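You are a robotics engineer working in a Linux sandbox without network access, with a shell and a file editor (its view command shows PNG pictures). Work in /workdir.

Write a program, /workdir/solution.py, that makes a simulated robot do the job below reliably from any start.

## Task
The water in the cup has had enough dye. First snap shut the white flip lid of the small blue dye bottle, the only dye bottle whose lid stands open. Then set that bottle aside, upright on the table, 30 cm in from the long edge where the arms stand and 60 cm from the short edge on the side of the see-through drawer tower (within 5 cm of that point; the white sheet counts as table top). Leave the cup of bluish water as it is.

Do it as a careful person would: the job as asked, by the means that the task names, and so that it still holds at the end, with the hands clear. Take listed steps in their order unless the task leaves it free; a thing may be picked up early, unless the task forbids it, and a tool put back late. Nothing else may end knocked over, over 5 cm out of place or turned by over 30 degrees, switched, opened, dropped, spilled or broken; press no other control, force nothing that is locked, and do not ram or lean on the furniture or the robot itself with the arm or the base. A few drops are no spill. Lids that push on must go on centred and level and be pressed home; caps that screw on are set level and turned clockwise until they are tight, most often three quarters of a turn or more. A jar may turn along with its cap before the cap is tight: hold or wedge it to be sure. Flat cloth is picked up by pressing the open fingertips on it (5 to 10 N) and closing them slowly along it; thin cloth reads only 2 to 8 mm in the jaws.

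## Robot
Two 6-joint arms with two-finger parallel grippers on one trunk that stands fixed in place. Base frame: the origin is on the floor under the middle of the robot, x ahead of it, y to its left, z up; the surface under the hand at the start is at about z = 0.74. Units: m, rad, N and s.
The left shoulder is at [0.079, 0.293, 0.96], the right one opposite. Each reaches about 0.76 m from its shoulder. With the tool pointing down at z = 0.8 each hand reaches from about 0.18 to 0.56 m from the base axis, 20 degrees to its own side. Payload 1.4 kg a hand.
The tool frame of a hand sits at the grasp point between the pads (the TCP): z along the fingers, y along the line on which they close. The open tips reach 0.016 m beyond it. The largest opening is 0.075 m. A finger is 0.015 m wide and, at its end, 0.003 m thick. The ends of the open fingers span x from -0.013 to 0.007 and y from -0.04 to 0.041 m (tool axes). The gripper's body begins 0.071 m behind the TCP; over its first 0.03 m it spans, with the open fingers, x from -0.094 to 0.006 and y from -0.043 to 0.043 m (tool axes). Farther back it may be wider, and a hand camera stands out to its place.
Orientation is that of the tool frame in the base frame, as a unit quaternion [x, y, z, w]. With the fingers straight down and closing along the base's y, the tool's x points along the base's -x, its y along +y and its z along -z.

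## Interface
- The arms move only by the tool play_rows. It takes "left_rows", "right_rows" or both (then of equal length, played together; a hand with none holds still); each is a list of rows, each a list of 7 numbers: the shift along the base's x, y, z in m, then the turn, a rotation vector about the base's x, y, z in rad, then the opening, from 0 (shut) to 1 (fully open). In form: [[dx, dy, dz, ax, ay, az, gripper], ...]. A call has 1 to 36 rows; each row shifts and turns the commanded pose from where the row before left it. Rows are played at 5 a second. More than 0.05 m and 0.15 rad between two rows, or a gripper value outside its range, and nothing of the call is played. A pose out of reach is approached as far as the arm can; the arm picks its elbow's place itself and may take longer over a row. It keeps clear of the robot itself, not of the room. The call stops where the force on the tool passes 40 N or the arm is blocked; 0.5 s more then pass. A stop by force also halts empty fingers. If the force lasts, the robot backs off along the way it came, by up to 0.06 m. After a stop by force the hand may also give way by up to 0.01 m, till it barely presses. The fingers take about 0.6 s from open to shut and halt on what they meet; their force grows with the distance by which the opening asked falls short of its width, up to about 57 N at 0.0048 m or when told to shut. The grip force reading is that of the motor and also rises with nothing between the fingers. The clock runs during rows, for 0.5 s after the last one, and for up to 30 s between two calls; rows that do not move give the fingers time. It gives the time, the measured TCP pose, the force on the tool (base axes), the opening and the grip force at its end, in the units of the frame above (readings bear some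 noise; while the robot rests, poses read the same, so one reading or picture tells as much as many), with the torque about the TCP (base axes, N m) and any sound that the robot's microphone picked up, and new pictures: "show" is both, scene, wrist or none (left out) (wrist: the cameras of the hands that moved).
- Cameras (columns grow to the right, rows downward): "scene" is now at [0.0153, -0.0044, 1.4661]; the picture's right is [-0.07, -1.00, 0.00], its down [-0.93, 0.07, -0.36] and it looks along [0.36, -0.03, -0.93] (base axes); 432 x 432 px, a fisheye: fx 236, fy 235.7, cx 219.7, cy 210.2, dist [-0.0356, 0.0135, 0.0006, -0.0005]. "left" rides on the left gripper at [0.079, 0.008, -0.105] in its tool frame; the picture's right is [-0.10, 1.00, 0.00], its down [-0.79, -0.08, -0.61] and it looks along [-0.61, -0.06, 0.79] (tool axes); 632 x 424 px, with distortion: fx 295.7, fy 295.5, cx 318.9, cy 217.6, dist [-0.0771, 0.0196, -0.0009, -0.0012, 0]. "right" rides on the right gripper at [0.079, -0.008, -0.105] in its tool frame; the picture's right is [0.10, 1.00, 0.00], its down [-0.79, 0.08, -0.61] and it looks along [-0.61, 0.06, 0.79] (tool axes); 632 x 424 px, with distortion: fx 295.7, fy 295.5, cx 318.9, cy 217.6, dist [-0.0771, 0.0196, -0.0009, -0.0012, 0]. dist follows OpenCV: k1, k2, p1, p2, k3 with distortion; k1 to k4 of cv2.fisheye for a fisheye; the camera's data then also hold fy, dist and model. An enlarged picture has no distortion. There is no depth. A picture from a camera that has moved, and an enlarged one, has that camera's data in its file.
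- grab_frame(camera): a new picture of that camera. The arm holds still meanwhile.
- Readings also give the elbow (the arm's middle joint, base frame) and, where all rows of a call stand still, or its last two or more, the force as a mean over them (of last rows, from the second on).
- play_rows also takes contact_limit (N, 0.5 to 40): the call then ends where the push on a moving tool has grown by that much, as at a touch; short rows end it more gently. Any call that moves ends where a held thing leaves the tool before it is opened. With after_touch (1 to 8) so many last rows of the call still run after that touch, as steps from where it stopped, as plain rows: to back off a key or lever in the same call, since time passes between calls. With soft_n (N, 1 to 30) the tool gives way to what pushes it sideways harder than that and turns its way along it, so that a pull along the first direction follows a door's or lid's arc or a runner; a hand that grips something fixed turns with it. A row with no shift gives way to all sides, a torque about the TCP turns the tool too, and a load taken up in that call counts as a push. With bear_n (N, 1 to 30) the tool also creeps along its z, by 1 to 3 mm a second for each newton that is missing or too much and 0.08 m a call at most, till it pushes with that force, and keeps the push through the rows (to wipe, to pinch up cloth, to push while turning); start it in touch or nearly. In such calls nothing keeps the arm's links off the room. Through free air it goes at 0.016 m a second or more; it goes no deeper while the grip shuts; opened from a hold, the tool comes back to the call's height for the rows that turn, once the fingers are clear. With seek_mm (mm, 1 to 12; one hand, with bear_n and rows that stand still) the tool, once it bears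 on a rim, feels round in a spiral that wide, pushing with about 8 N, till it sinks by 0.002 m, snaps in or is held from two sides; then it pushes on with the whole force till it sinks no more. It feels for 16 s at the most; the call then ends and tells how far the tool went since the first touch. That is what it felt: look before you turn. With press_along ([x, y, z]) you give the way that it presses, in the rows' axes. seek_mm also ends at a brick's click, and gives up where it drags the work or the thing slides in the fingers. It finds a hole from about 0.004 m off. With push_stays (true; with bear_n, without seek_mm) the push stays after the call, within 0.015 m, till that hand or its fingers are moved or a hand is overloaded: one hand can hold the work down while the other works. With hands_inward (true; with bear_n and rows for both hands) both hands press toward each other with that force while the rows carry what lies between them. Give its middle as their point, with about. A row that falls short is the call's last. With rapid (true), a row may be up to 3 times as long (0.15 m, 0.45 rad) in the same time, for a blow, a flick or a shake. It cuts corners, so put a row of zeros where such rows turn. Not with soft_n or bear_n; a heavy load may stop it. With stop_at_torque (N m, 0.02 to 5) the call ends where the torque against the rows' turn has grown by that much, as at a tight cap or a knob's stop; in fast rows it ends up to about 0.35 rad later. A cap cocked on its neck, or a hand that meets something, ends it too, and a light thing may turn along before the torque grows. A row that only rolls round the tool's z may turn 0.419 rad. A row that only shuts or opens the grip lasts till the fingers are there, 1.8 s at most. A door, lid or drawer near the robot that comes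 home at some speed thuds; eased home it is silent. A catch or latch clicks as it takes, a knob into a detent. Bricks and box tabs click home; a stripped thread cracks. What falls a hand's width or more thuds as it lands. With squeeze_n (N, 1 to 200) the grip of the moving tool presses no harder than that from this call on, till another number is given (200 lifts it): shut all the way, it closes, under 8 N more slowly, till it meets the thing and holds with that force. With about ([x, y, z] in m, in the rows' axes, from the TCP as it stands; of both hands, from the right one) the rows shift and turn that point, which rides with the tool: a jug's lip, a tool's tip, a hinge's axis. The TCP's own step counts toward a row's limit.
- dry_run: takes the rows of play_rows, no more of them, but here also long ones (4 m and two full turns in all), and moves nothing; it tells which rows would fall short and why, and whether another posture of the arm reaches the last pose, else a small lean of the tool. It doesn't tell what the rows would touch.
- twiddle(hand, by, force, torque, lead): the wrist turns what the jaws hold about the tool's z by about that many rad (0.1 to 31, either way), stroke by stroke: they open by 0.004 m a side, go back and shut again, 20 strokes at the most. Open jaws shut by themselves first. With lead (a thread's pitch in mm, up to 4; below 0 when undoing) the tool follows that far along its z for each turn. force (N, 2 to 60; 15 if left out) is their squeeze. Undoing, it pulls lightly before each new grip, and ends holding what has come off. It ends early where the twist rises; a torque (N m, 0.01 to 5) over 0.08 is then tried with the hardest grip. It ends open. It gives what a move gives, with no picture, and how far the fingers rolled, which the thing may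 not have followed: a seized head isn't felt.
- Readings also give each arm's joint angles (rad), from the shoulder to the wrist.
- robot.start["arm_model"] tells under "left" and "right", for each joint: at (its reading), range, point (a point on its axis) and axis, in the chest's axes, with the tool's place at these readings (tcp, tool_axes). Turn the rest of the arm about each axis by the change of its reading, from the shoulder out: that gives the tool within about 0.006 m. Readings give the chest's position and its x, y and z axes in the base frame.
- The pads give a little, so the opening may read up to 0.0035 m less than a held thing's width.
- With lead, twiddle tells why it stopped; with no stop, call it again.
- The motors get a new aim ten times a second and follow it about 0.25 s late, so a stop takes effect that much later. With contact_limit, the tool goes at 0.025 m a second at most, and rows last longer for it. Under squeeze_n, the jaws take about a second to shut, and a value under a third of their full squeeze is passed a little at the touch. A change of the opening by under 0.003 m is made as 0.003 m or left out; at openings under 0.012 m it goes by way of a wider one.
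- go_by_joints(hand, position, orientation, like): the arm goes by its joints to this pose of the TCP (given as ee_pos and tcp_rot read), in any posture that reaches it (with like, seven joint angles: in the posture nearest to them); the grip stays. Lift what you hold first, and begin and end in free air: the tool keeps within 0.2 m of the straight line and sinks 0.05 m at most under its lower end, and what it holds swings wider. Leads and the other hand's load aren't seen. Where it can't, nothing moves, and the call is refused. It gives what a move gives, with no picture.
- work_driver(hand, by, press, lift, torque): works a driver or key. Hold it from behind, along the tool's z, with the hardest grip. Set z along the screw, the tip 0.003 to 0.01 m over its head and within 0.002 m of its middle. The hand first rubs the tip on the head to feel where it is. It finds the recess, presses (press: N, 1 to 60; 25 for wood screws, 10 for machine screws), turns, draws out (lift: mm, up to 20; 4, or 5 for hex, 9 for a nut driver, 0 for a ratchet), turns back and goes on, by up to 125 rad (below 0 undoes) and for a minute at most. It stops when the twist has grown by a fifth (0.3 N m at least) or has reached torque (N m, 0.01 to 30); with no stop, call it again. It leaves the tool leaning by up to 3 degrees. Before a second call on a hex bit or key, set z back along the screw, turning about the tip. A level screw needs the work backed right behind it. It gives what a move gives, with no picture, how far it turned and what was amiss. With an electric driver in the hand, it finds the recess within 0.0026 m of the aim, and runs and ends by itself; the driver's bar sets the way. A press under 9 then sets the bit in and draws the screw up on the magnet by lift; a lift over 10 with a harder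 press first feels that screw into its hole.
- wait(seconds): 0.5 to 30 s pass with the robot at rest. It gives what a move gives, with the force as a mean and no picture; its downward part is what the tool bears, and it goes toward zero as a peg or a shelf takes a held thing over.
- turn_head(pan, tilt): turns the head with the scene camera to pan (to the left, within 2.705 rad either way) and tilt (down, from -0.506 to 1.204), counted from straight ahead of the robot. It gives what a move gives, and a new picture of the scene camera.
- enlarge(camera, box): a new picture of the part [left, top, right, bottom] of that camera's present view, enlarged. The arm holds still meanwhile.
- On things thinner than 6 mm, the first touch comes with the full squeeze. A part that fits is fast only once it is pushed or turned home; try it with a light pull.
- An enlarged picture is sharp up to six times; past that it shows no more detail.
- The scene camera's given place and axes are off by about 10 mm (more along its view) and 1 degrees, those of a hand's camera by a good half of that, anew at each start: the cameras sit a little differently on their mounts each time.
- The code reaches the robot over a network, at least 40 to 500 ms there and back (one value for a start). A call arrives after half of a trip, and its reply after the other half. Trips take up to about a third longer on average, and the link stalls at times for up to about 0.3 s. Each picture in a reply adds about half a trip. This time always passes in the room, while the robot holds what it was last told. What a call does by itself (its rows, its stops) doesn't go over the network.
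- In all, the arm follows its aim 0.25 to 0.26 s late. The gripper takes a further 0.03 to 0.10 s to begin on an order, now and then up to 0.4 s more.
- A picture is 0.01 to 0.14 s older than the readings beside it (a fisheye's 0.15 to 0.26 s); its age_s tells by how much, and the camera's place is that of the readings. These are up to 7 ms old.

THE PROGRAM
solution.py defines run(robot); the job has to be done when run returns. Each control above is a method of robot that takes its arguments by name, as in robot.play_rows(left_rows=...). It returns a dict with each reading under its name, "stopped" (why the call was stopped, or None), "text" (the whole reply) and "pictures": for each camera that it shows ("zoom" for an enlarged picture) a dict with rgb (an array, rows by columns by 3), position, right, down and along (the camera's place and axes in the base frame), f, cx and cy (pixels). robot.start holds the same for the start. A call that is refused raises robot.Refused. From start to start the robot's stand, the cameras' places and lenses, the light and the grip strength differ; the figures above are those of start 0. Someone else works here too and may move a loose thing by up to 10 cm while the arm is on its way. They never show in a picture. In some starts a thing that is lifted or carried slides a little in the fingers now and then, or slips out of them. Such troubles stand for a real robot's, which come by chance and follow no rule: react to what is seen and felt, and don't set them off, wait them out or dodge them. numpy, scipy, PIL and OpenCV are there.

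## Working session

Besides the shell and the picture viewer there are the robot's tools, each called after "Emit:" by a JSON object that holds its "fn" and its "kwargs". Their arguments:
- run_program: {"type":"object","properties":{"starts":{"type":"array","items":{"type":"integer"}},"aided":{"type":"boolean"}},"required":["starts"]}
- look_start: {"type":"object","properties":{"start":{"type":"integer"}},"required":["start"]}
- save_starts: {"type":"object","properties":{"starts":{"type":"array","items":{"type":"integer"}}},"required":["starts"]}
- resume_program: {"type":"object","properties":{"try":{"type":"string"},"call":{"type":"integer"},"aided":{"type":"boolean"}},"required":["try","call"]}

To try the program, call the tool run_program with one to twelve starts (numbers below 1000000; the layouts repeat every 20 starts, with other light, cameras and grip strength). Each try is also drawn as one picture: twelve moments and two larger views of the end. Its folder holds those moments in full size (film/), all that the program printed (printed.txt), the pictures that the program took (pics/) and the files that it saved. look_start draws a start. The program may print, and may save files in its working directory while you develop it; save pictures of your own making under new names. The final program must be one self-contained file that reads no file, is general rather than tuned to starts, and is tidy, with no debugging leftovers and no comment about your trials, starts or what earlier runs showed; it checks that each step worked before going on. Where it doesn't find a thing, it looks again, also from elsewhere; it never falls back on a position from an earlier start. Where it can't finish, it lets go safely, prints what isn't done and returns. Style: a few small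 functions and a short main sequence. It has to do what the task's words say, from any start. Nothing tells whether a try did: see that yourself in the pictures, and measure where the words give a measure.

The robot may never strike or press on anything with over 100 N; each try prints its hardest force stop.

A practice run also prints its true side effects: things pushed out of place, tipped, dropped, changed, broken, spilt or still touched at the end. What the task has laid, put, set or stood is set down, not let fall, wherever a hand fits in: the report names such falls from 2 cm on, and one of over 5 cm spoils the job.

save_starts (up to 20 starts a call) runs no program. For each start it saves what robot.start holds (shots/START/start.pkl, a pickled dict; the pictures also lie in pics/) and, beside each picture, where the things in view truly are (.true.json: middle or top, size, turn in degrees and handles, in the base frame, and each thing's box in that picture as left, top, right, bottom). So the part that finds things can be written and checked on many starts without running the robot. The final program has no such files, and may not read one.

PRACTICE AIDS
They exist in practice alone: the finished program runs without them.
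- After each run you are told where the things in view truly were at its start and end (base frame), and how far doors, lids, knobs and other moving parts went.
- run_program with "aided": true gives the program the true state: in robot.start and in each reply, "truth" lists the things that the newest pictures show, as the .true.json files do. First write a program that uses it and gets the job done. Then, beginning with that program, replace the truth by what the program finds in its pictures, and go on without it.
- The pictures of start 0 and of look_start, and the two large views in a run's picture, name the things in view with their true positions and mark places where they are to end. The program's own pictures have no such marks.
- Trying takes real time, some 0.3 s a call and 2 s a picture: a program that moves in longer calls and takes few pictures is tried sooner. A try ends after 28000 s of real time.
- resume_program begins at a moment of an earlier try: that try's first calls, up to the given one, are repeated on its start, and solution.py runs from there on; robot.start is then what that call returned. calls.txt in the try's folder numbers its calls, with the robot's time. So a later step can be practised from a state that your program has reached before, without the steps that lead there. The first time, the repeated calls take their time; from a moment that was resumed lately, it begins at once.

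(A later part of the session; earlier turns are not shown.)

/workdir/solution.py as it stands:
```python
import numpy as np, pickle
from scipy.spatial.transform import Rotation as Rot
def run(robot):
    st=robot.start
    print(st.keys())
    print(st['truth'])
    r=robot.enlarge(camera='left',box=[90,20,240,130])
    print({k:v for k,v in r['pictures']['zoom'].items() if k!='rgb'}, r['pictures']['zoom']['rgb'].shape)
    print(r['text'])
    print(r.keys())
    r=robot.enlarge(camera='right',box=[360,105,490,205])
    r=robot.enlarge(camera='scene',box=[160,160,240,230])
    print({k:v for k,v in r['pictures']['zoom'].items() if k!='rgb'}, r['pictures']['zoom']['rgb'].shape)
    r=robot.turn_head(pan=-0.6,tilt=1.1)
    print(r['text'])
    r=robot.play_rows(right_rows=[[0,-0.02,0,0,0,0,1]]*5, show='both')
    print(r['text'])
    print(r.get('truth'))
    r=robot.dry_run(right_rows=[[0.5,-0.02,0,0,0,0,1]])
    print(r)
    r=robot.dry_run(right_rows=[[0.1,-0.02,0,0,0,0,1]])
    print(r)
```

Emit:
{"fn": "run_program", "kwargs": {"starts": [0], "aided": true}}

```text
start 0: the program ran to its end; ended at 4 s after 7 calls; force stops 0; side effects: none; picture: runs/003_start0/film.png
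truly, at the start (base frame, m): blue dye lid middle [0.3, 0.049, 0.816], turned to 150.0 degrees (shut 0.0, open 165.0); blue dye bottle middle [0.322, 0.06, 0.775], turned 118.0 degrees; table middle top [0.54, 0.145, 0.74], turned 90.0 degrees; bottle cap middle [0.322, 0.06, 0.805], turned 118.0 degrees; plastic cup middle [0.411, 0.128, 0.764], turned 90.0 degrees; small measuring spoon middle [0.368, 0.241, 0.745], turned 58.0 degrees; poster board middle [0.436, 0.144, 0.74], its own corners [[0.614, -0.135, 0.74], [0.614, 0.423, 0.74], [0.259, 0.424, 0.74], [0.258, -0.134, 0.74]], 100% lying open; rose scent vial middle [0.302, -0.006, 0.768], turned 115.0 degrees; big measuring spoon middle [0.445, 0.232, 0.751], turned 12.0 degrees; vial cap middle [0.325, -0.3, 0.746], turned 90.0 degrees; stir stick middle [0.66, 0.04, 0.741], turned -110.0 degrees; citric acid tub lid middle [0.302, -0.445, 0.824], turned 100.0 degrees; spare cup middle [0.72, 0.16, 0.763], turned 90.0 degrees; citric acid tub middle [0.302, -0.445, 0.784], turned 100.0 degrees; spare cup middle [0.735, 0.26, 0.763], turned 90.0 degrees
truly, at the end (base frame, m): blue dye lid middle [0.3, 0.049, 0.816], turned to 150.0 degrees (shut 0.0, open 165.0); blue dye bottle middle [0.322, 0.06, 0.775], turned 118.0 degrees; table middle top [0.54, 0.145, 0.74], turned 90.0 degrees; bottle cap middle [0.322, 0.06, 0.805], turned 118.0 degrees; plastic cup middle [0.411, 0.128, 0.764], turned 90.0 degrees; small measuring spoon middle [0.368, 0.241, 0.745], turned 58.0 degrees; poster board middle [0.436, 0.144, 0.74], its own corners [[0.614, -0.135, 0.74], [0.614, 0.423, 0.74], [0.259, 0.424, 0.74], [0.258, -0.134, 0.74]], 100% lying open; big measuring spoon middle [0.445, 0.232, 0.751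], turned 12.0 degrees; rose scent vial middle [0.302, -0.006, 0.768], turned 115.0 degrees; vial cap middle [0.325, -0.3, 0.746], turned 90.0 degrees; citric acid tub lid middle [0.302, -0.445, 0.824], turned 100.0 degrees; citric acid tub middle [0.302, -0.445, 0.784], turned 100.0 degrees; red dye bottle middle [0.3, 0.505, 0.774], turned 78.0 degrees; glass mixing bowl middle [0.465, -0.435, 0.783], turned 90.0 degrees; stir stick middle [0.66, 0.04, 0.741], turned -110.0 degrees; spare cup middle [0.72, 0.16, 0.763], turned 90.0 degrees
truly, parts that move: blue dye lid turns from 0 (shut) to 165 (open) degrees: 150 at the start, 150 to 150 on the way, 150 at the end
me': 'blue dye lid', 'centre': [0.3, 0.049, 0.816], 'handles': [[0.29, 0.043, 0.822]], 'moves': 'turns', 'axis': [0.47, -0.88, 0.0], 'pivot': [0.311, 0.054, 0.813], 'now': 150.0, 'shut_open': [0.0, 165.0]}, {'name': 'blue dye bottle', 'centre': [0.322, 0.06, 0.775], 'size': [0.031, 0.031, 0.068], 'yaw': 118.0, 'tilt': 0, 'foot_top_z': [0.741, 0.809]}, {'name': 'table middle', 'top': [0.54, 0.145, 0.74], 'size': [0.52, 0.52], 'yaw': 90.0}, {'name': 'bottle cap', 'centre': [0.322, 0.06, 0.805], 'size': [0.023, 0.023, 0.014], 'yaw': 118.0, 'tilt': 0, 'foot_top_z': [0.799, 0.812]}, {'name': 'plastic cup', 'centre': [0.411, 0.128, 0.764], 'size': [0.069, 0.069, 0.047], 'yaw': 90.0, 'tilt': 1, 'foot_top_z': [0.74, 0.788]}, {'name': 'small measuring spoon', 'centre': [0.368, 0.241, 0.745], 'size': [0.126, 0.023, 0.01], 'yaw': 58.0, 'tilt': 0, 'foot_top_z': [0.74, 0.751]}, {'name': 'poster board', 'centre': [0.436, 0.144, 0.74], 'corners': [[0.259, 0.424, 0.74], [0.258, -0.134, 0.74], [0.614, -0.135, 0.74], [0.614, 0.423, 0.74]], 'top_z': 0.74, 'own_corners': [[0.614, -0.135, 0.74], [0.614, 0.423, 0.74], [0.259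, 0.424, 0.74], [0.258, -0.134, 0.74]], 'lies_open': 1.0}, {'name': 'big measuring spoon', 'centre': [0.445, 0.232, 0.751], 'size': [0.136, 0.041, 0.022], 'yaw': 12.0, 'tilt': 0, 'foot_top_z': [0.74, 0.762]}, {'name': 'rose scent vial', 'centre': [0.302, -0.006, 0.768], 'size': [0.021, 0.021, 0.056], 'yaw': 115.0, 'tilt': 0, 'foot_top_z': [0.741, 0.796]}, {'name': 'vial cap', 'centre': [0.325, -0.3, 0.746], 'size': [0.018, 0.018, 0.012], 'yaw': 90.0, 'tilt': 0, 'foot_top_z': [0.74, 0.752]}, {'name': 'citric acid tub lid', 'centre': [0.302, -0.445, 0.824], 'size': [0.089, 0.088, 0.014], 'yaw': 100.0, 'tilt': 0, 'foot_top_z': [0.817, 0.831]}, {'name': 'citric acid tub', 'centre': [0.302, -0.445, 0.784], 'size': [0.082, 0.082, 0.088], 'yaw': 100.0, 'tilt': 0, 'foot_top_z': [0.74, 0.828]}, {'name': 'red dye bottle', 'centre': [0.3, 0.505, 0.774], 'size': [0.031, 0.031, 0.068], 'yaw': 78.0, 'tilt': 0, 'foot_top_z': [0.74, 0.808]}, {'name': 'glass mixing bowl', 'centre': [0.465, -0.435, 0.783], 'size': [0.2, 0.2, 0.086], 'yaw': 90.0, 'tilt': 0, 'foot_top_z': [0.74, 0.826]}, {'name': 'stir stick', 'centre': [0.66, 0.04, 0.741], 'size': [0.11, 0.002, 0.002], 'yaw': -110.0, 'tilt': 0, 'foot_top_z': [0.74, 0.742]}, {'name': 'spare cup', 'centre': [0.72, 0.16, 0.763], 'size': [0.069, 0.069, 0.047], 'yaw': 90.0, 'tilt': 0, 'foot_top_z': [0.74, 0.787]}], 'pictures': {}}
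```

```bash
cd /workdir; ls -R runs/003_start0; cut -c1-700 runs/003_start0/printed.txt; cat runs/003_start0/calls.txt
```

```text
runs/003_start0:
calls.txt
film
film.png
pics
printed.txt
solution.py

runs/003_start0/film:
00_0s.png
01_0s.png
02_2s.png
03_2s.png
04_2s.png
05_2s.png
06_3s.png
07_3s.png
08_3s.png
09_3s.png
10_4s.png
11_4s.png

runs/003_start0/pics:
000_left.json
000_left.png
000_right.json
000_right.png
000_scene.json
000_scene.png
001_zoom.json
001_zoom.png
002_zoom.json
002_zoom.png
003_zoom.json
003_zoom.png
004_scene.json
004_scene.png
005_right.json
005_right.png
005_scene.json
005_scene.png
dict_keys(['stopped', 'text', 'time', 'left_ee_pos', 'left_tcp_rot', 'left_contact_force', 'left_wrist_torque', 'left_grip_width', 'left_grip_force', 'left_joint angles', 'left_elbow', 'right_ee_pos', 'right_tcp_rot', 'right_contact_force', 'right_wrist_torque', 'right_grip_width', 'right_grip_force', 'right_joint angles', 'right_elbow', 'chest position', 'chest axes', 'head pan, tilt', 'truth', 'pictures', 'arm_model'])
[{'name': 'blue dye lid', 'centre': [0.3, 0.049, 0.816], 'handles': [[0.29, 0.043, 0.822]], 'moves': 'turns', 'axis': [0.47, -0.88, 0.0], 'pivot': [0.311, 0.054, 0.813], 'now': 150.0, 'shut_open': [0.0, 165.0]}, {'name': 'blue dye bottle', 'centre': [0.322, 0.06, 0.775], 'size': [0.031, 0.031, 0.068], 'yaw': 118.0, 'tilt': 0, 'foot_top_z': [0.741, 0.809]}, {'name': 'table middle', 'top': [0.54, 0.145, 0.74], 'size': [0.52, 0.52], 'yaw': 90.0}, {'name': 'bottle cap', 'centre': [0.322, 0.06, 0.805], 'size': [0.023, 0.023, 0.014], 'yaw': 118.0, 'tilt': 0, 'foot_top_z': [0.799, 0.812]}, {'name': 'plastic cup', 'centre': [0.411, 0.128, 0.764], 'size': [0.069, 0.069, 0.047], 'yaw': 90.0, 'tilt': 1
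{'position': array([0.2792, 0.1734, 1.0545]), 'right': array([ 0.099 ,  0.9951, -0.0101]), 'down': array([ 0.7831, -0.0715,  0.6178]), 'along': array([ 0.6139, -0.0691, -0.7863]), 'f': 1024.9, 'cx': 875.6, 'cy': 728.2, 'age_s': 0.12} (421, 632, 3)
3.47 times; it has an f, cx and cy of its own
dict_keys(['stopped', 'text', '3.47 times; it has an f, cx and cy of its own', 'truth', 'pictures'])
{'position': array([ 0.0153, -0.0044,  1.4661]), 'right': array([-0.0709, -0.9975,  0.    ]), 'down': array([-0.9297,  0.0661, -0.3624]), 'along': array([ 0.3614, -0.0257, -0.932 ]), 'f': 1230.7, 'cx': 324.1, 'cy': 299.1, 'age_s': 0.21} (432, 432, 3)
time: 1.8
left_ee_pos: [0.3597, 0.1643, 0.9497]
left_tcp_rot: [0.0, 1.0, -0.006, 0.003]
left_contact_force: [-0.1, 0.2, 1.1]
left_wrist_torque: [0.0, -0.03, 0.02]
left_grip_width: 0.0749
left_grip_force: 0.0
left_joint angles: [0.372, 0.37, 0.0, 1.504, 1.257, 1.562, 0.372]
left_elbow: [0.1667, 0.2578, 1.2061]
right_ee_pos: [0.2633, -0.0659, 0.9791]
right_tcp_rot: [-0.001, 1.0, 0.005, -0.001]
right_contact_force: [-0.4, -0.5, -0.5]
right_wrist_torque: [0.01, 0.0, 0.0]
right_grip_width: 0.0749
right_grip_force: 0.1
right_joint angles: [0.754, 0.257, 0.0, 1.538, 1.34, 1.562, 0.752]
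right_elbow: [0.123, -0.2401, 1.215]
chest position: [-0.0002, -0.0001, 0.96]
chest axes: [[1.0, 0.0, 0.0], [0.0, 1.0, 0.0], [0.0, 0.0, 1.0]]
head pan, tilt: [-0.599, 1.1]
time: 3.5
left_ee_pos: [0.3597, 0.1643, 0.9497]
left_tcp_rot: [0.0, 1.0, -0.006, 0.003]
left_contact_force: [-0.2, 0.2, -0.1]
left_wrist_torque: [0.03, 0.0, -0.02]
left_grip_width: 0.0749
left_grip_force: 0.1
left_joint angles: [0.372, 0.37, 0.0, 1.504, 1.257, 1.562, 0.372]
left_elbow: [0.1667, 0.2578, 1.2061]
right_ee_pos: [0.2646, -0.1649, 0.9785]
right_tcp_rot: [0.0, 1.0, 0.002, -0.003]
right_contact_force: [2.9, 2.2, 1.6]
right_wrist_torque: [-0.04, 0.01, -0.04]
right_grip_width: 0.0749
right_grip_force: 0.0
right_joint angles: [0.494, 0.044, 0.0, 1.787, 1.314, 1.564, 0.494]
right_elbow: [0.0878, -0.285, 1.2241]
right joints allow a turn about the tool's z of: [1.571, -2.793]
chest position: [-0.0002, -0.0001, 0.96]
chest axes: [[1.0, 0.0, 0.0], [0.0, 1.0, 0.0], [0.0, 0.0, 1.0]]
head pan, tilt: [-0.599, 1.1]
[{'name': 'blue dye lid', 'centre': [0.3, 0.049, 0.816], 'handles': [[0.29, 0.043, 0.822]], 'moves': 'turns', 'axis': [0.47, -0.88, 0.0], 'pivot': [0.311, 0.054, 0.813], 'now': 150.0, 'shut_open': [0.0, 165.0]}, {'name': 'blue dye bottle', 'centre': [0.322, 0.06, 0.775], 'size': [0.031, 0.031, 0.068], 'yaw': 118.0, 'tilt': 0, 'foot_top_z': [0.741, 0.809]}, {'name': 'table middle', 'top': [0.54, 0.145, 0.74], 'size': [0.52, 0.52], 'yaw': 90.0}, {'name': 'bottle cap', 'centre': [0.322, 0.06, 0.805], 'size': [0.023, 0.023, 0.014], 'yaw': 118.0, 'tilt': 0, 'foot_top_z': [0.799, 0.812]}, {'name': 'plastic cup', 'centre': [0.411, 0.128, 0.764], 'size': [0.069, 0.069, 0.047], 'yaw': 90.0, 'tilt': 1
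{'stopped': None, 'text': 'right hand would fall short: row 1 (row 1: joint 4 at its end (1 is at the shoulder); short by 0.335 m and 0.0 rad; no clear posture reaches the last pose from here)', 'right hand would fall short': 'row 1 (row 1: joint 4 at its end (1 is at the shoulder); short by 0.335 m and 0.0 rad; no clear posture reaches the last pose from here)', 'truth': [{'name': 'blue dye lid', 'centre': [0.3, 0.049, 0.816], 'handles': [[0.29, 0.043, 0.822]], 'moves': 'turns', 'axis': [0.47, -0.88, 0.0], 'pivot': [0.311, 0.054, 0.813], 'now': 150.0, 'shut_open': [0.0, 165.0]}, {'name': 'blue dye bottle', 'centre': [0.322, 0.06, 0.775], 'size': [0.031, 0.031, 0.068], 'yaw': 118.0, 'tilt': 
{'stopped': None, 'text': 'every row is in reach', 'every row is in reach': '', 'truth': [{'name': 'blue dye lid', 'centre': [0.3, 0.049, 0.816], 'handles': [[0.29, 0.043, 0.822]], 'moves': 'turns', 'axis': [0.47, -0.88, 0.0], 'pivot': [0.311, 0.054, 0.813], 'now': 150.0, 'shut_open': [0.0, 165.0]}, {'name': 'blue dye bottle', 'centre': [0.322, 0.06, 0.775], 'size': [0.031, 0.031, 0.068], 'yaw': 118.0, 'tilt': 0, 'foot_top_z': [0.741, 0.809]}, {'name': 'table middle', 'top': [0.54, 0.145, 0.74], 'size': [0.52, 0.52], 'yaw': 90.0}, {'name': 'bottle cap', 'centre': [0.322, 0.06, 0.805], 'size': [0.023, 0.023, 0.014], 'yaw': 118.0, 'tilt': 0, 'foot_top_z': [0.799, 0.812]}, {'name': 'plastic cup
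1 0.1 s enlarge
2 0.2 s enlarge
3 0.3 s enlarge
4 1.8 s turn_head
5 3.5 s play_rows
6 3.7 s dry_run
7 3.8 s dry_run
```

View /workdir/runs/003_start0/pics/001_zoom.png

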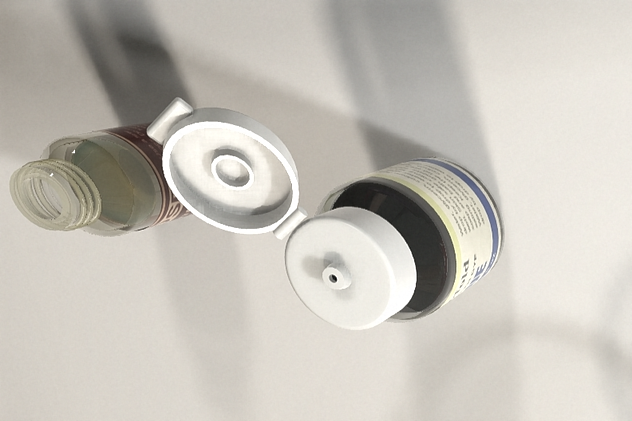

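View /workdir/runs/003_start0/pics/002_zoom.png

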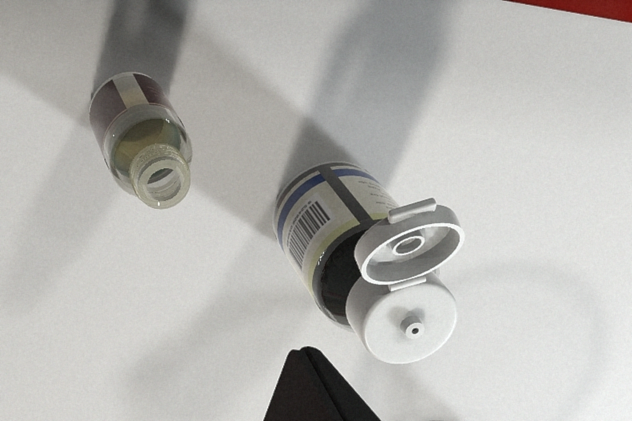

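View /workdir/runs/003_start0/pics/003_zoom.png

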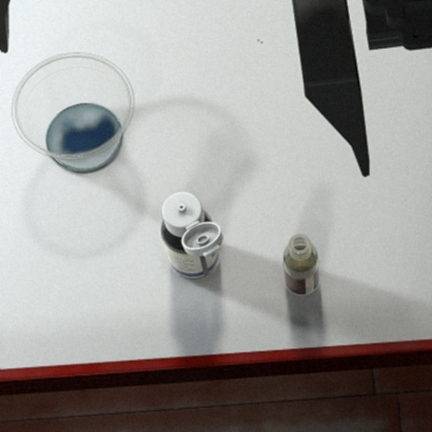

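View /workdir/runs/003_start0/film.png

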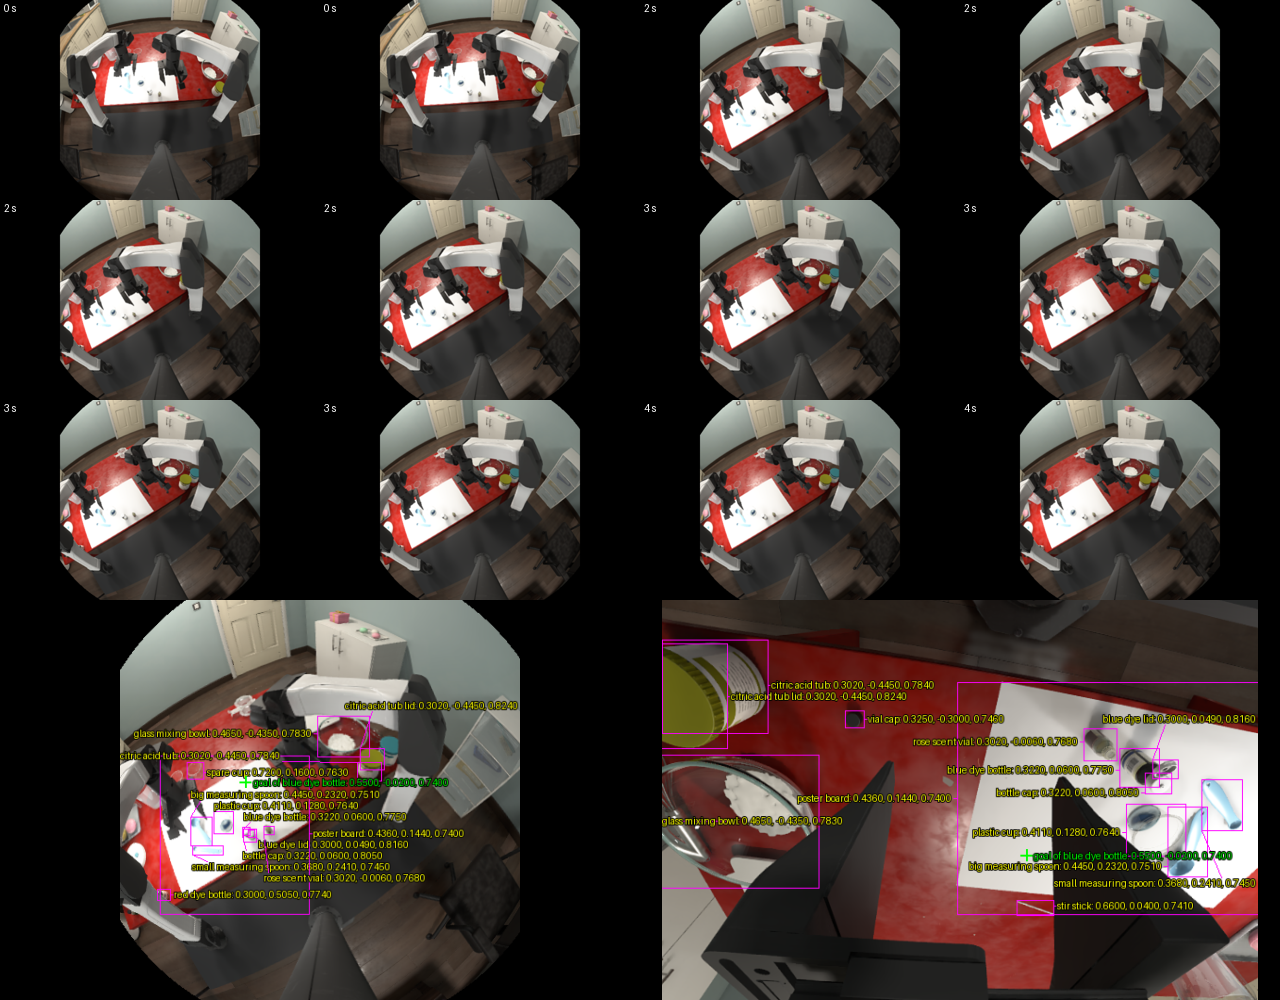

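View /workdir/runs/003_start0/pics/005_scene.png

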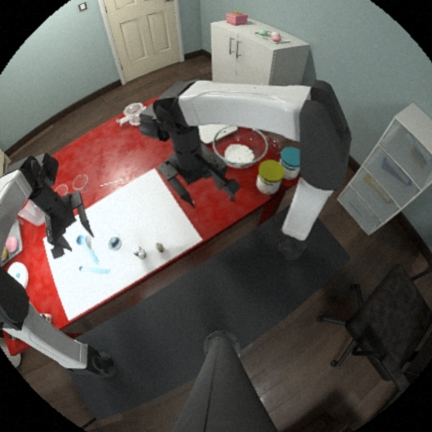

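```bash
cd /workdir; cat > kin.py <<'EOF'
import numpy as np, pickle
from scipy.spatial.transform import Rotation as Rot
from scipy.optimize import least_squares
D=pickle.load(open('/workdir/shots/0/start.pkl','rb'))
M=D['arm_model']
CH=np.array([0,0,0.96])
def fk(side,q,full=False):
    m=M[side]
    R=np.eye(3);t=np.zeros(3);pts=[]
    for i in range(7):
        a=np.array(m['axis'][i]);p=np.array(m['point'][i])
        pts.append(R@p+t+CH)
        if np.linalg.norm(a)<0.1: continue
        Ri=Rot.from_rotvec(a/np.linalg.norm(a)*(q[i]-m['at'][i])).as_matrix()
        t=t+R@(p-Ri@p);R=R@Ri
    P=R@np.array(m['tcp'])+t+CH
    T=R@np.array(m['tool_axes']).T
    return (P,T,pts) if full else (P,T)
def ik(side,P,T,q0=None):
    m=M[side];rg=np.array(m['range']);idx=[0,1,3,4,5,6]
    q0=np.array(m['at'] if q0 is None else q0)
    def f(x):
        q=np.zeros(7);q[idx]=x
        p,t=fk(side,q)
        return np.r_[p-P,0.2*Rot.from_matrix(t@T.T).as_rotvec()]
    s=least_squares(f,np.clip(q0[idx],rg[idx,0]+1e-3,rg[idx,1]-1e-3),bounds=(rg[idx,0],rg[idx,1]))
    q=np.zeros(7);q[idx]=s.x
    return q,np.linalg.norm(s.fun)
def tool(az,lean,roll=0):
    "fingers lean from straight down toward azimuth az (deg)"
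    down=np.diag([-1.,1,-1])
    return Rot.from_euler('z',az,degrees=True).as_matrix()@Rot.from_euler('y',-lean,degrees=True).as_matrix()@down@Rot.from_euler('z',roll,degrees=True).as_matrix()
if __name__=='__main__':
    np.set_printoptions(precision=2,suppress=True)
    for side,sy in(('left',.3),('right',-.3)):
      for P in ([.322,.06,.775],[.372,.06,.775],[.55,-.02,.775],[.6,-.02,.775],[.55,-.07,.775]):
        az=np.degrees(np.arctan2(P[1]-sy,P[0]-.06))
        print(side,P,round(az),[(l,round(ik(side,np.array(P),tool(az,l))[1],3),round(ik(side,np.array(P),tool(az,l))[0][3],2)) for l in (0,15,30,45,60)])
EOF
python3 kin.py | sed 's/np.float64//g'
```

```text
left [0.322, 0.06, 0.775] -42 [(0, (0.0), (1.71)), (15, (0.0), (2.04)), (30, (0.0), (2.34)), (45, (0.0), (2.6)), (60, (0.0), (2.79))]
left [0.372, 0.06, 0.775] -38 [(0, (0.0), (1.47)), (15, (0.0), (1.85)), (30, (0.0), (2.17)), (45, (0.0), (2.44)), (60, (0.0), (2.63))]
left [0.55, -0.02, 0.775] -33 [(0, (0.061), (0.24)), (15, (0.021), (0.24)), (30, (0.0), (0.94)), (45, (0.0), (1.44)), (60, (0.0), (1.73))]
left [0.6, -0.02, 0.775] -31 [(0, (0.088), (0.24)), (15, (0.047), (0.24)), (30, (0.007), (0.24)), (45, (0.0), (1.1)), (60, (0.0), (1.46))]
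left [0.55, -0.07, 0.775] -37 [(0, (0.079), (0.24)), (15, (0.039), (0.24)), (30, (0.0), (0.43)), (45, (0.0), (1.22)), (60, (0.0), (1.55))]
right [0.322, 0.06, 0.775] 54 [(0, (0.0), (1.07)), (15, (0.0), (1.55)), (30, (0.0), (1.91)), (45, (0.0), (2.2)), (60, (0.0), (2.41))]
right [0.372, 0.06, 0.775] 49 [(0, (0.0), (0.68)), (15, (0.0), (1.34)), (30, (0.0), (1.74)), (45, (0.0), (2.05)), (60, (0.0), (2.27))]
right [0.55, -0.02, 0.775] 30 [(0, (0.048), (0.24)), (15, (0.007), (0.24)), (30, (0.0), (1.14)), (45, (0.0), (1.57)), (60, (0.0), (1.84))]
right [0.6, -0.02, 0.775] 27 [(0, (0.076), (0.24)), (15, (0.035), (0.24)), (30, (0.0), (0.59)), (45, (0.0), (1.27)), (60, (0.0), (1.59))]
right [0.55, -0.07, 0.775] 25 [(0, (0.033), (0.24)), (15, (0.0), (0.66)), (30, (0.0), (1.33)), (45, (0.0), (1.71)), (60, (0.0), (1.96))]
```

```bash
cd /workdir; cat > base.py <<'EOF'
import numpy as np, pickle, cv2
from scipy.spatial.transform import Rotation as Rot
np.set_printoptions(precision=4,suppress=True,linewidth=200)
def tool(az,lean,roll=0):
    down=np.diag([-1.,1,-1])
    return Rot.from_euler('z',az,degrees=True).as_matrix()@Rot.from_euler('y',-lean,degrees=True).as_matrix()@down@Rot.from_euler('z',roll,degrees=True).as_matrix()
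def project(cam,P):
    P=np.atleast_2d(P)
    R=np.array([cam['right'],cam['down'],cam['along']])
    c=(P-cam['position'])@R.T
    xy=c[:,:2]/c[:,2:]
    if cam.get('model')=='fisheye':
        r=np.linalg.norm(xy,axis=1,keepdims=True);th=np.arctan(r);k=cam['dist']
        xy=xy/np.maximum(r,1e-9)*th*(1+k[0]*th**2+k[1]*th**4+k[2]*th**6+k[3]*th**8)
    elif cam.get('model')=='radial':
        k=cam['dist'];r2=(xy**2).sum(1,keepdims=True);x,y=xy[:,:1],xy[:,1:]
        xy=xy*(1+k[0]*r2+k[1]*r2**2+k[4]*r2**3)+np.hstack([2*k[2]*x*y+k[3]*(r2+2*x*x),k[2]*(r2+2*y*y)+2*k[3]*x*y])
    return xy*[cam['f'],cam.get('fy',cam['f'])]+[cam['cx'],cam['cy']]
class H:
    def __init__(s,robot):
        s.r=robot;s.last=robot.start;s.log=[]
        s.cmd={h:s.pose(h) for h in('left','right')};s.grip={'left':1.,'right':1.}
        s.pics=dict(robot.start['pictures'])
    def pose(s,h):
        return np.array(s.last[h+'_ee_pos']),Rot.from_quat(s.last[h+'_tcp_rot']).as_matrix()
    def took(s,r):
        if 'left_ee_pos' in r: s.last=r
        s.pics.update(r.get('pictures',{}))
        return r
    def go(s,h,P,T=None,grip=None,step=0.03,hold=1,**kw):
        p0,T0=s.pose(h)
        T=T0 if T is None else T
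        if grip is not None:s.grip[h]=grip
        d=np.array(P)-p0;w=Rot.from_matrix(T@T0.T).as_rotvec()
        n=int(max(1,np.ceil(np.linalg.norm(d)/step),np.ceil(np.linalg.norm(w)/0.12)))
        rows=[[*(d/n),*(w/n),s.grip[h]]]*n+[[0]*6+[s.grip[h]]]*hold
        r=s.took(s.r.play_rows(**{h+'_rows':[[float(x) for x in row] for row in rows]},**kw))
        p,t=s.pose(h)
        print(h,'to',np.array(P),'err',p-P,'rot',np.degrees(Rot.from_matrix(t@T.T).as_rotvec()).round(1),'F',r[h+'_contact_force'],r['stopped'])
        return r
    def zoom(s,c,P,half,name=None):
        u,v=project(s.pics[c],P)[0]
        W,Hh=(432,432) if c=='scene' else (632,424)
        hx=half*W/Hh
        u=np.clip(u,hx,W-hx);v=np.clip(v,half,Hh-half)
        r=s.r.enlarge(camera=c,box=[int(u-hx),int(v-half),int(u+hx),int(v+half)])
        z=r['pictures']['zoom']
        s.log.append(dict(name=name,cam=c,pic=z,truth=r.get('truth'),state={k:v for k,v in s.last.items() if k not in('pictures','truth')}))
        return z
    def snap(s,c,name=None):
        r=s.took(s.r.grab_frame(camera=c))
        s.log.append(dict(name=name,cam=c,pic=r['pictures'][c],truth=r.get('truth'),state={k:v for k,v in s.last.items() if k not in('pictures','truth')}))
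        return r['pictures'][c]
    def save(s,name='log.pkl'):
        pickle.dump(s.log,open(name,'wb'))
def thing(r,name):
    for t in r['truth']:
        if t['name']==name:return t
EOF
cat > exp.py <<'EOF'
def run(robot):
    h=H(robot)
    h.took(robot.turn_head(pan=0,tilt=1.0))
    h.go('left',[0.25,0.33,1.0],tool(0,0))
    P=np.array([0.36,0.05,1.0])
    for name,T,g in (('side',tool(70,90,-50),1),('side_shut',tool(70,90,-50),0),('top',tool(70,90,40),0),('top_open',tool(70,90,40),1)):
        h.go('right',P,T,grip=g,hold=3)
        h.snap('scene')
        h.zoom('scene',P-T[:,2]*0.07,70,name)
        h.snap('right')
        print(h.last['right_joint angles'])
    h.save()
EOF
cat base.py exp.py > solution.py
```

```text
(no output)
```

Emit:
{"fn": "run_program", "kwargs": {"starts": [0]}}

```text
start 0: the program ran to its end; ended at 17 s after 18 calls; force stops 0; side effects: none; picture: runs/004_start0/film.png
truly, at the start (base frame, m): blue dye lid middle [0.3, 0.049, 0.816], turned to 150.0 degrees (shut 0.0, open 165.0); blue dye bottle middle [0.322, 0.06, 0.775], turned 118.0 degrees; table middle top [0.54, 0.145, 0.74], turned 90.0 degrees; bottle cap middle [0.322, 0.06, 0.805], turned 118.0 degrees; plastic cup middle [0.411, 0.128, 0.764], turned 90.0 degrees; small measuring spoon middle [0.368, 0.241, 0.745], turned 58.0 degrees; poster board middle [0.436, 0.144, 0.74], its own corners [[0.614, -0.135, 0.74], [0.614, 0.423, 0.74], [0.259, 0.424, 0.74], [0.258, -0.134, 0.74]], 100% lying open; rose scent vial middle [0.302, -0.006, 0.768], turned 115.0 degrees; big measuring spoon middle [0.445, 0.232, 0.751], turned 12.0 degrees; vial cap middle [0.325, -0.3, 0.746], turned 90.0 degrees; stir stick middle [0.66, 0.04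, 0.741], turned -110.0 degrees; citric acid tub lid middle [0.302, -0.445, 0.824], turned 100.0 degrees; spare cup middle [0.72, 0.16, 0.763], turned 90.0 degrees; citric acid tub middle [0.302, -0.445, 0.784], turned 100.0 degrees; spare cup middle [0.735, 0.26, 0.763], turned 90.0 degrees
truly, at the end (base frame, m): blue dye lid middle [0.3, 0.049, 0.816], turned to 150.0 degrees (shut 0.0, open 165.0); blue dye bottle middle [0.322, 0.06, 0.775], turned 118.0 degrees; table middle top [0.54, 0.145, 0.74], turned 90.0 degrees; bottle cap middle [0.322, 0.06, 0.805], turned 118.0 degrees; rose scent vial middle [0.302, -0.006, 0.768], turned 115.0 degrees; plastic cup middle [0.411, 0.128, 0.764], turned 90.0 degrees; red dye lid middle [0.3, 0.505, 0.815], turned to -0.0 degrees (shut 0.0, open 165.0); lamp head middle [0.496, 0.43, 1.025], turned to 0.2 degrees (shut 0.0, open 45.0); poster board middle [0.436, 0.144, 0.74], its own corners [[0.614, -0.135, 0.74], [0.614, 0.423, 0.74], [0.259, 0.424, 0.74], [0.258, -0.134, 0.74]], 100% lying open; small measuring spoon middle [0.368, 0.241, 0.745], turned 58.0 degrees; red dye bottle middle [0.3, 0.505, 0.774], turned 78.0 degrees; yellow dye lid middle [0.308, 0.557, 0.815], turned to -0.0 degrees (shut 0.0, open 165.0); big measuring spoon middle [0.445, 0.232, 0.751], turned 12.0 degrees; yellow dye bottle middle [0.308, 0.557, 0.774], turned 87.0 degrees; green dye bottle middle [0.3, 0.609, 0.774], turned 96.0 degrees; stir stick middle [0.66, 0.04, 0.741], turned -110.0 degrees
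truly, parts that move: blue dye lid turns from 0 (shut) to 165 (open) degrees: 150 at the start, 150 to 150 on the way, 150 at the end; red dye lid turns from 0 (shut) to 165 (open) degrees: -0 at the start, -0 to -0 on the way, -0 at the end; lamp head turns from 0 (shut) to 45 (open) degrees: 0.2 at the start, 0.2 to 0.2 on the way, 0.2 at the end; yellow dye lid turns from 0 (shut) to 165 (open) degrees: -0 at the start, -0 to -0 on the way, -0 at the end
left to [0.25 0.33 1.  ] err [0.0014 0.0004 0.0002] rot [0.3 0.  0.1] F [3.2, -0.5, 1.9] None
right to [0.36 0.05 1.  ] err [-0.0016 -0.0013 -0.0009] rot [-0.1  0.5 -0.1] F [-2.8, -2.1, 1.6] None
[0.771, 0.136, 0.0, 2.543, -1.101, 1.124, -0.869]
right to [0.36 0.05 1.  ] err [ 0.     -0.0003 -0.0014] rot [-0.2  0.  -0.2] F [-1.2, -1.6, -0.6] None
[0.771, 0.147, 0.0, 2.536, -1.108, 1.124, -0.874]
right to [0.36 0.05 1.  ] err [-0.0006 -0.0002  0.0013] rot [-0.2 -0.1 -0.8] F [-1.8, -2.3, 0.1] None
[0.606, 0.213, 0.0, 2.405, -1.045, 0.967, 0.693]
right to [0.36 0.05 1.  ] err [0.0001 0.0002 0.0009] rot [0.1 0.  0.3] F [-2.7, -1.6, 1.2] None
[0.597, 0.229, 0.0, 2.395, -1.056, 0.941, 0.702]
```

```bash
cd /workdir; ls runs/004_start0; cat > ov.py <<'EOF'
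from base import *
import sys
L=pickle.load(open('runs/004_start0/log.pkl','rb'))
ims=[]
for e in L:
    if e['name'] is None: continue
    z=e['pic'];im=z['rgb'].astype(float);im=(255*(im/255)**0.5).astype(np.uint8)
    im=cv2.resize(im,None,fx=1.7,fy=1.7,interpolation=cv2.INTER_CUBIC)
    P=np.array(e['state']['right_ee_pos']);T=Rot.from_quat(e['state']['right_tcp_rot']).as_matrix()
    for a in np.arange(-0.1,0.11,0.02):
        for b in np.arange(-0.18,0.03,0.02):
            q=P+T@(np.array([a,0,b]) if 'side' in e['name'] else np.array([0,a,b]))
            u,v=project(z,q)[0]*1.7
            cv2.circle(im,(int(u),int(v)),2,(255,255,0) if abs(a)>1e-6 and abs(b)>1e-6 else (0,255,255),-1)
    ims.append(im)
cv2.imwrite('view/a.png',np.vstack([np.hstack(ims[:2]),np.hstack(ims[2:])])[...,::-1])
EOF
python3 ov.py
```

```text
calls.txt
film
film.png
log.pkl
pics
printed.txt
solution.py
```

View /workdir/view/a.png

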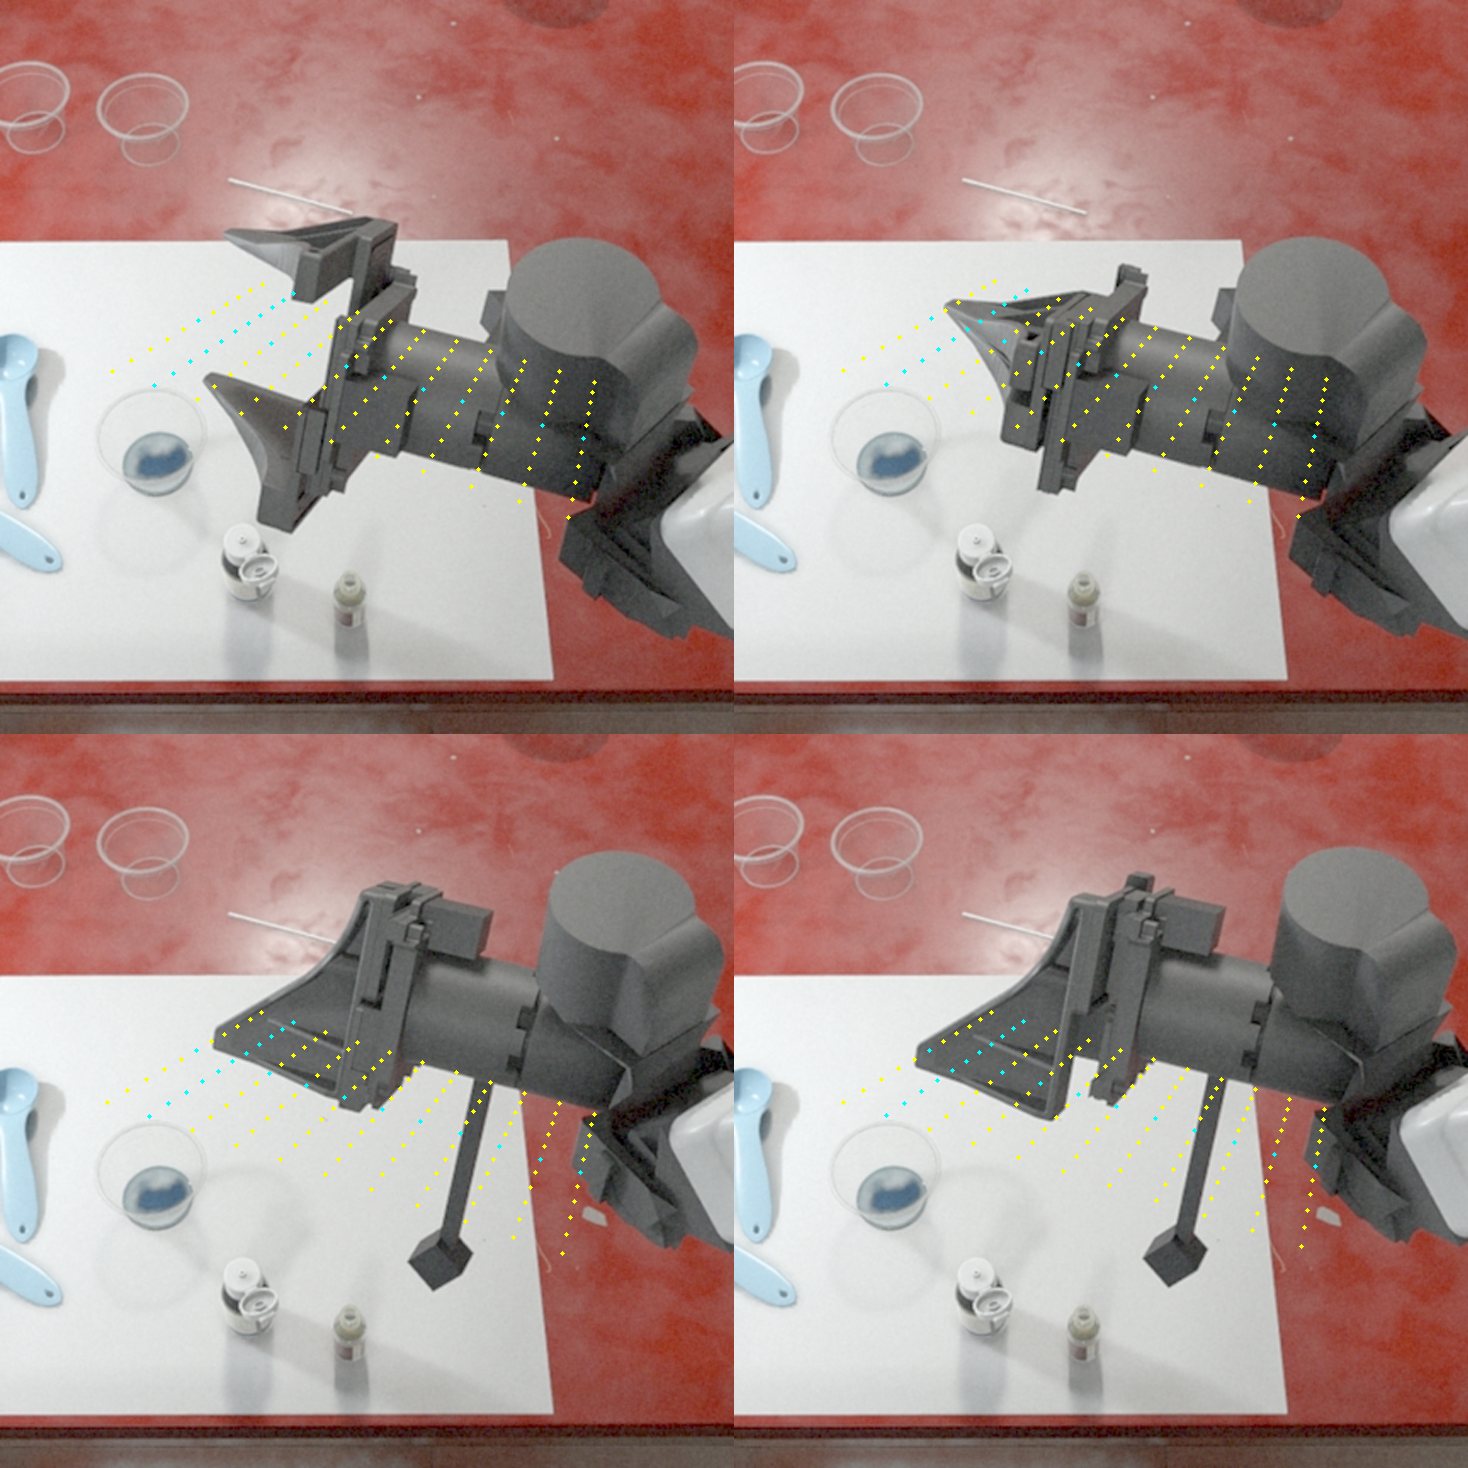

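```bash
cd /workdir; cat > ov.py <<'EOF'
from base import *
import sys
L=pickle.load(open('runs/004_start0/log.pkl','rb'))
ims=[]
for e in L:
    if e['name'] not in ('top','side_shut'): continue
    z=e['pic'];im=z['rgb'].astype(float);im=(255*(im/255)**0.5).astype(np.uint8)
    P=np.array(e['state']['right_ee_pos']);T=Rot.from_quat(e['state']['right_tcp_rot']).as_matrix()
    # rectify to the tool plane, 3 px per mm
    b,a=np.meshgrid(np.arange(0.04,-0.19,-1/3000),np.arange(-0.12,0.11,1/3000))
    loc=np.stack([a,0*a,b],-1) if e['name']=='top' else np.stack([0*a,a,b],-1)
    uv=project(z,P+loc.reshape(-1,3)@T.T).reshape(*a.shape,2).astype(np.float32)
    o=cv2.remap(im,uv[...,0],uv[...,1],cv2.INTER_CUBIC)
    for i in range(-12,11,2):
        for j in range(4,-19,-2):
            cv2.circle(o,((4-j)*30,(i+12)*30),2,(255,255,0) if i and j else (0,255,255),-1)
    ims.append(o)
cv2.imwrite('view/a.png',np.hstack(ims)[...,::-1])
ims=[e['pic']['rgb'] for e in L if e['cam']=='right']
cv2.imwrite('view/b.png',np.hstack(ims[2:4])[...,::-1])
EOF
python3 ov.py
```

```text
(no output)
```

View /workdir/view/a.png

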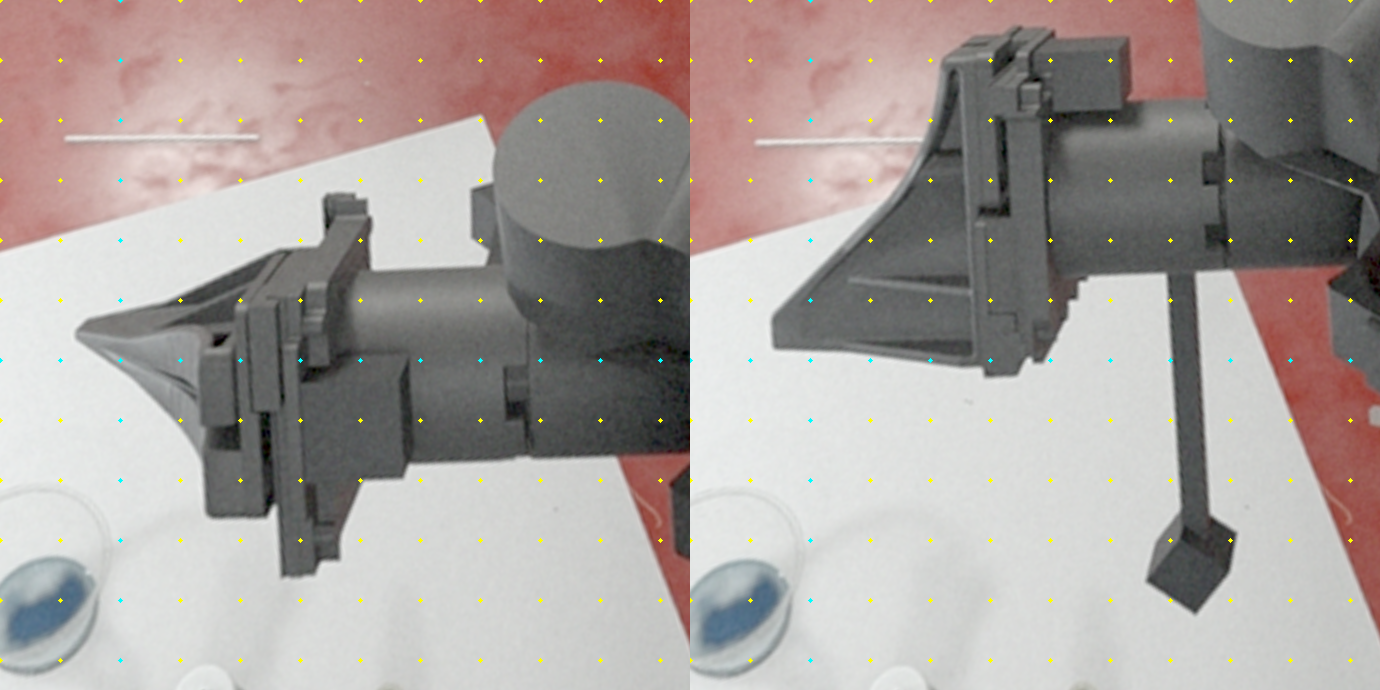

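View /workdir/view/b.png

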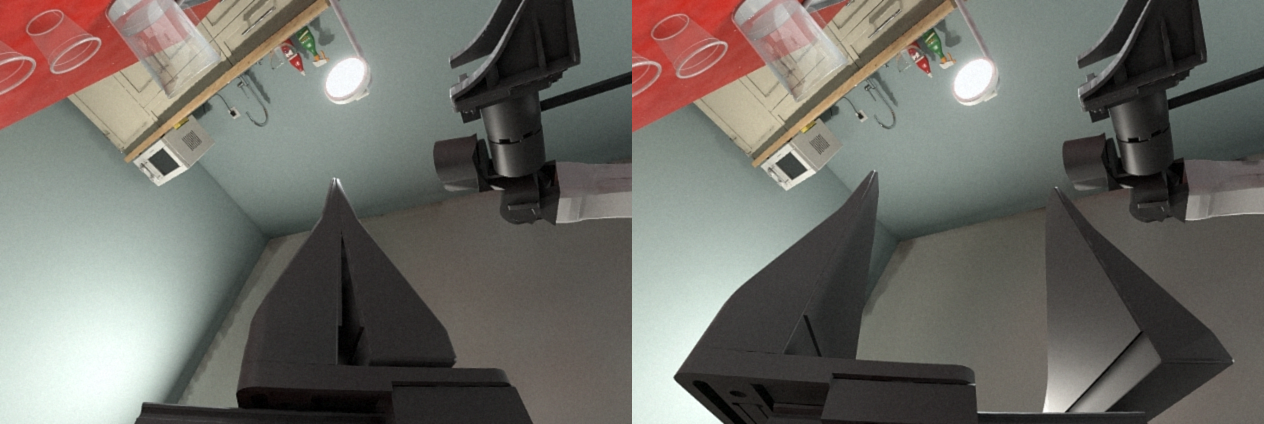

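```bash
cd /workdir; cat > exp.py <<'EOF'
def state(r):
    l=thing(r,'blue dye lid');b=thing(r,'blue dye bottle')
    print('   lid',l and l['now'],'bottle',b and (b['centre'],b['tilt'],b['yaw']), [x for x in r['text'].split('\n') if 'ound' in x or 'lick' in x])
def run(robot):
    h=H(robot)
    h.took(robot.turn_head(pan=0,tilt=1.2))
    l=thing(robot.start,'blue dye lid');b=thing(robot.start,'blue dye bottle')
    C=np.array([*b['centre'][:2],0.8125]);U=np.array(l['centre'])-C;U[2]=0;U/=np.linalg.norm(U);Z=np.array([0,0,1.])
    h.go('right',[0.25,-0.3,1.0],tool(0,0))
    az=np.degrees(np.arctan2(U[1],U[0]))+90
    T=tool(az,0)
    ax=np.cross(U,Z)
    T=Rot.from_rotvec(-ax*np.radians(40)).as_matrix()@T
    print(T)
    def at(u,z): return C+U*u/1000+Z*z/1000-T[:,2]*0.015
    h.go('left',at(50,80),T,grip=0,hold=3)
    h.snap('left');h.zoom('left',C,70)
    h.go('left',at(45,20),hold=2)
    h.snap('left');h.zoom('left',C,70)
    h.zoom('scene',C,36)
    for u,z in [(45,-5),(36,-3),(32,4),(28,10),(24,14),(19,17),(14,18),(9,18),(4,17),(0,16),(-3,13)]:
        r=h.go('left',at(u,z),step=0.003,hold=1,show='wrist')
        h.zoom('left',C,70)
        state(r)
    h.save()
EOF
cat base.py exp.py > solution.py
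```

```text
(no output)
```

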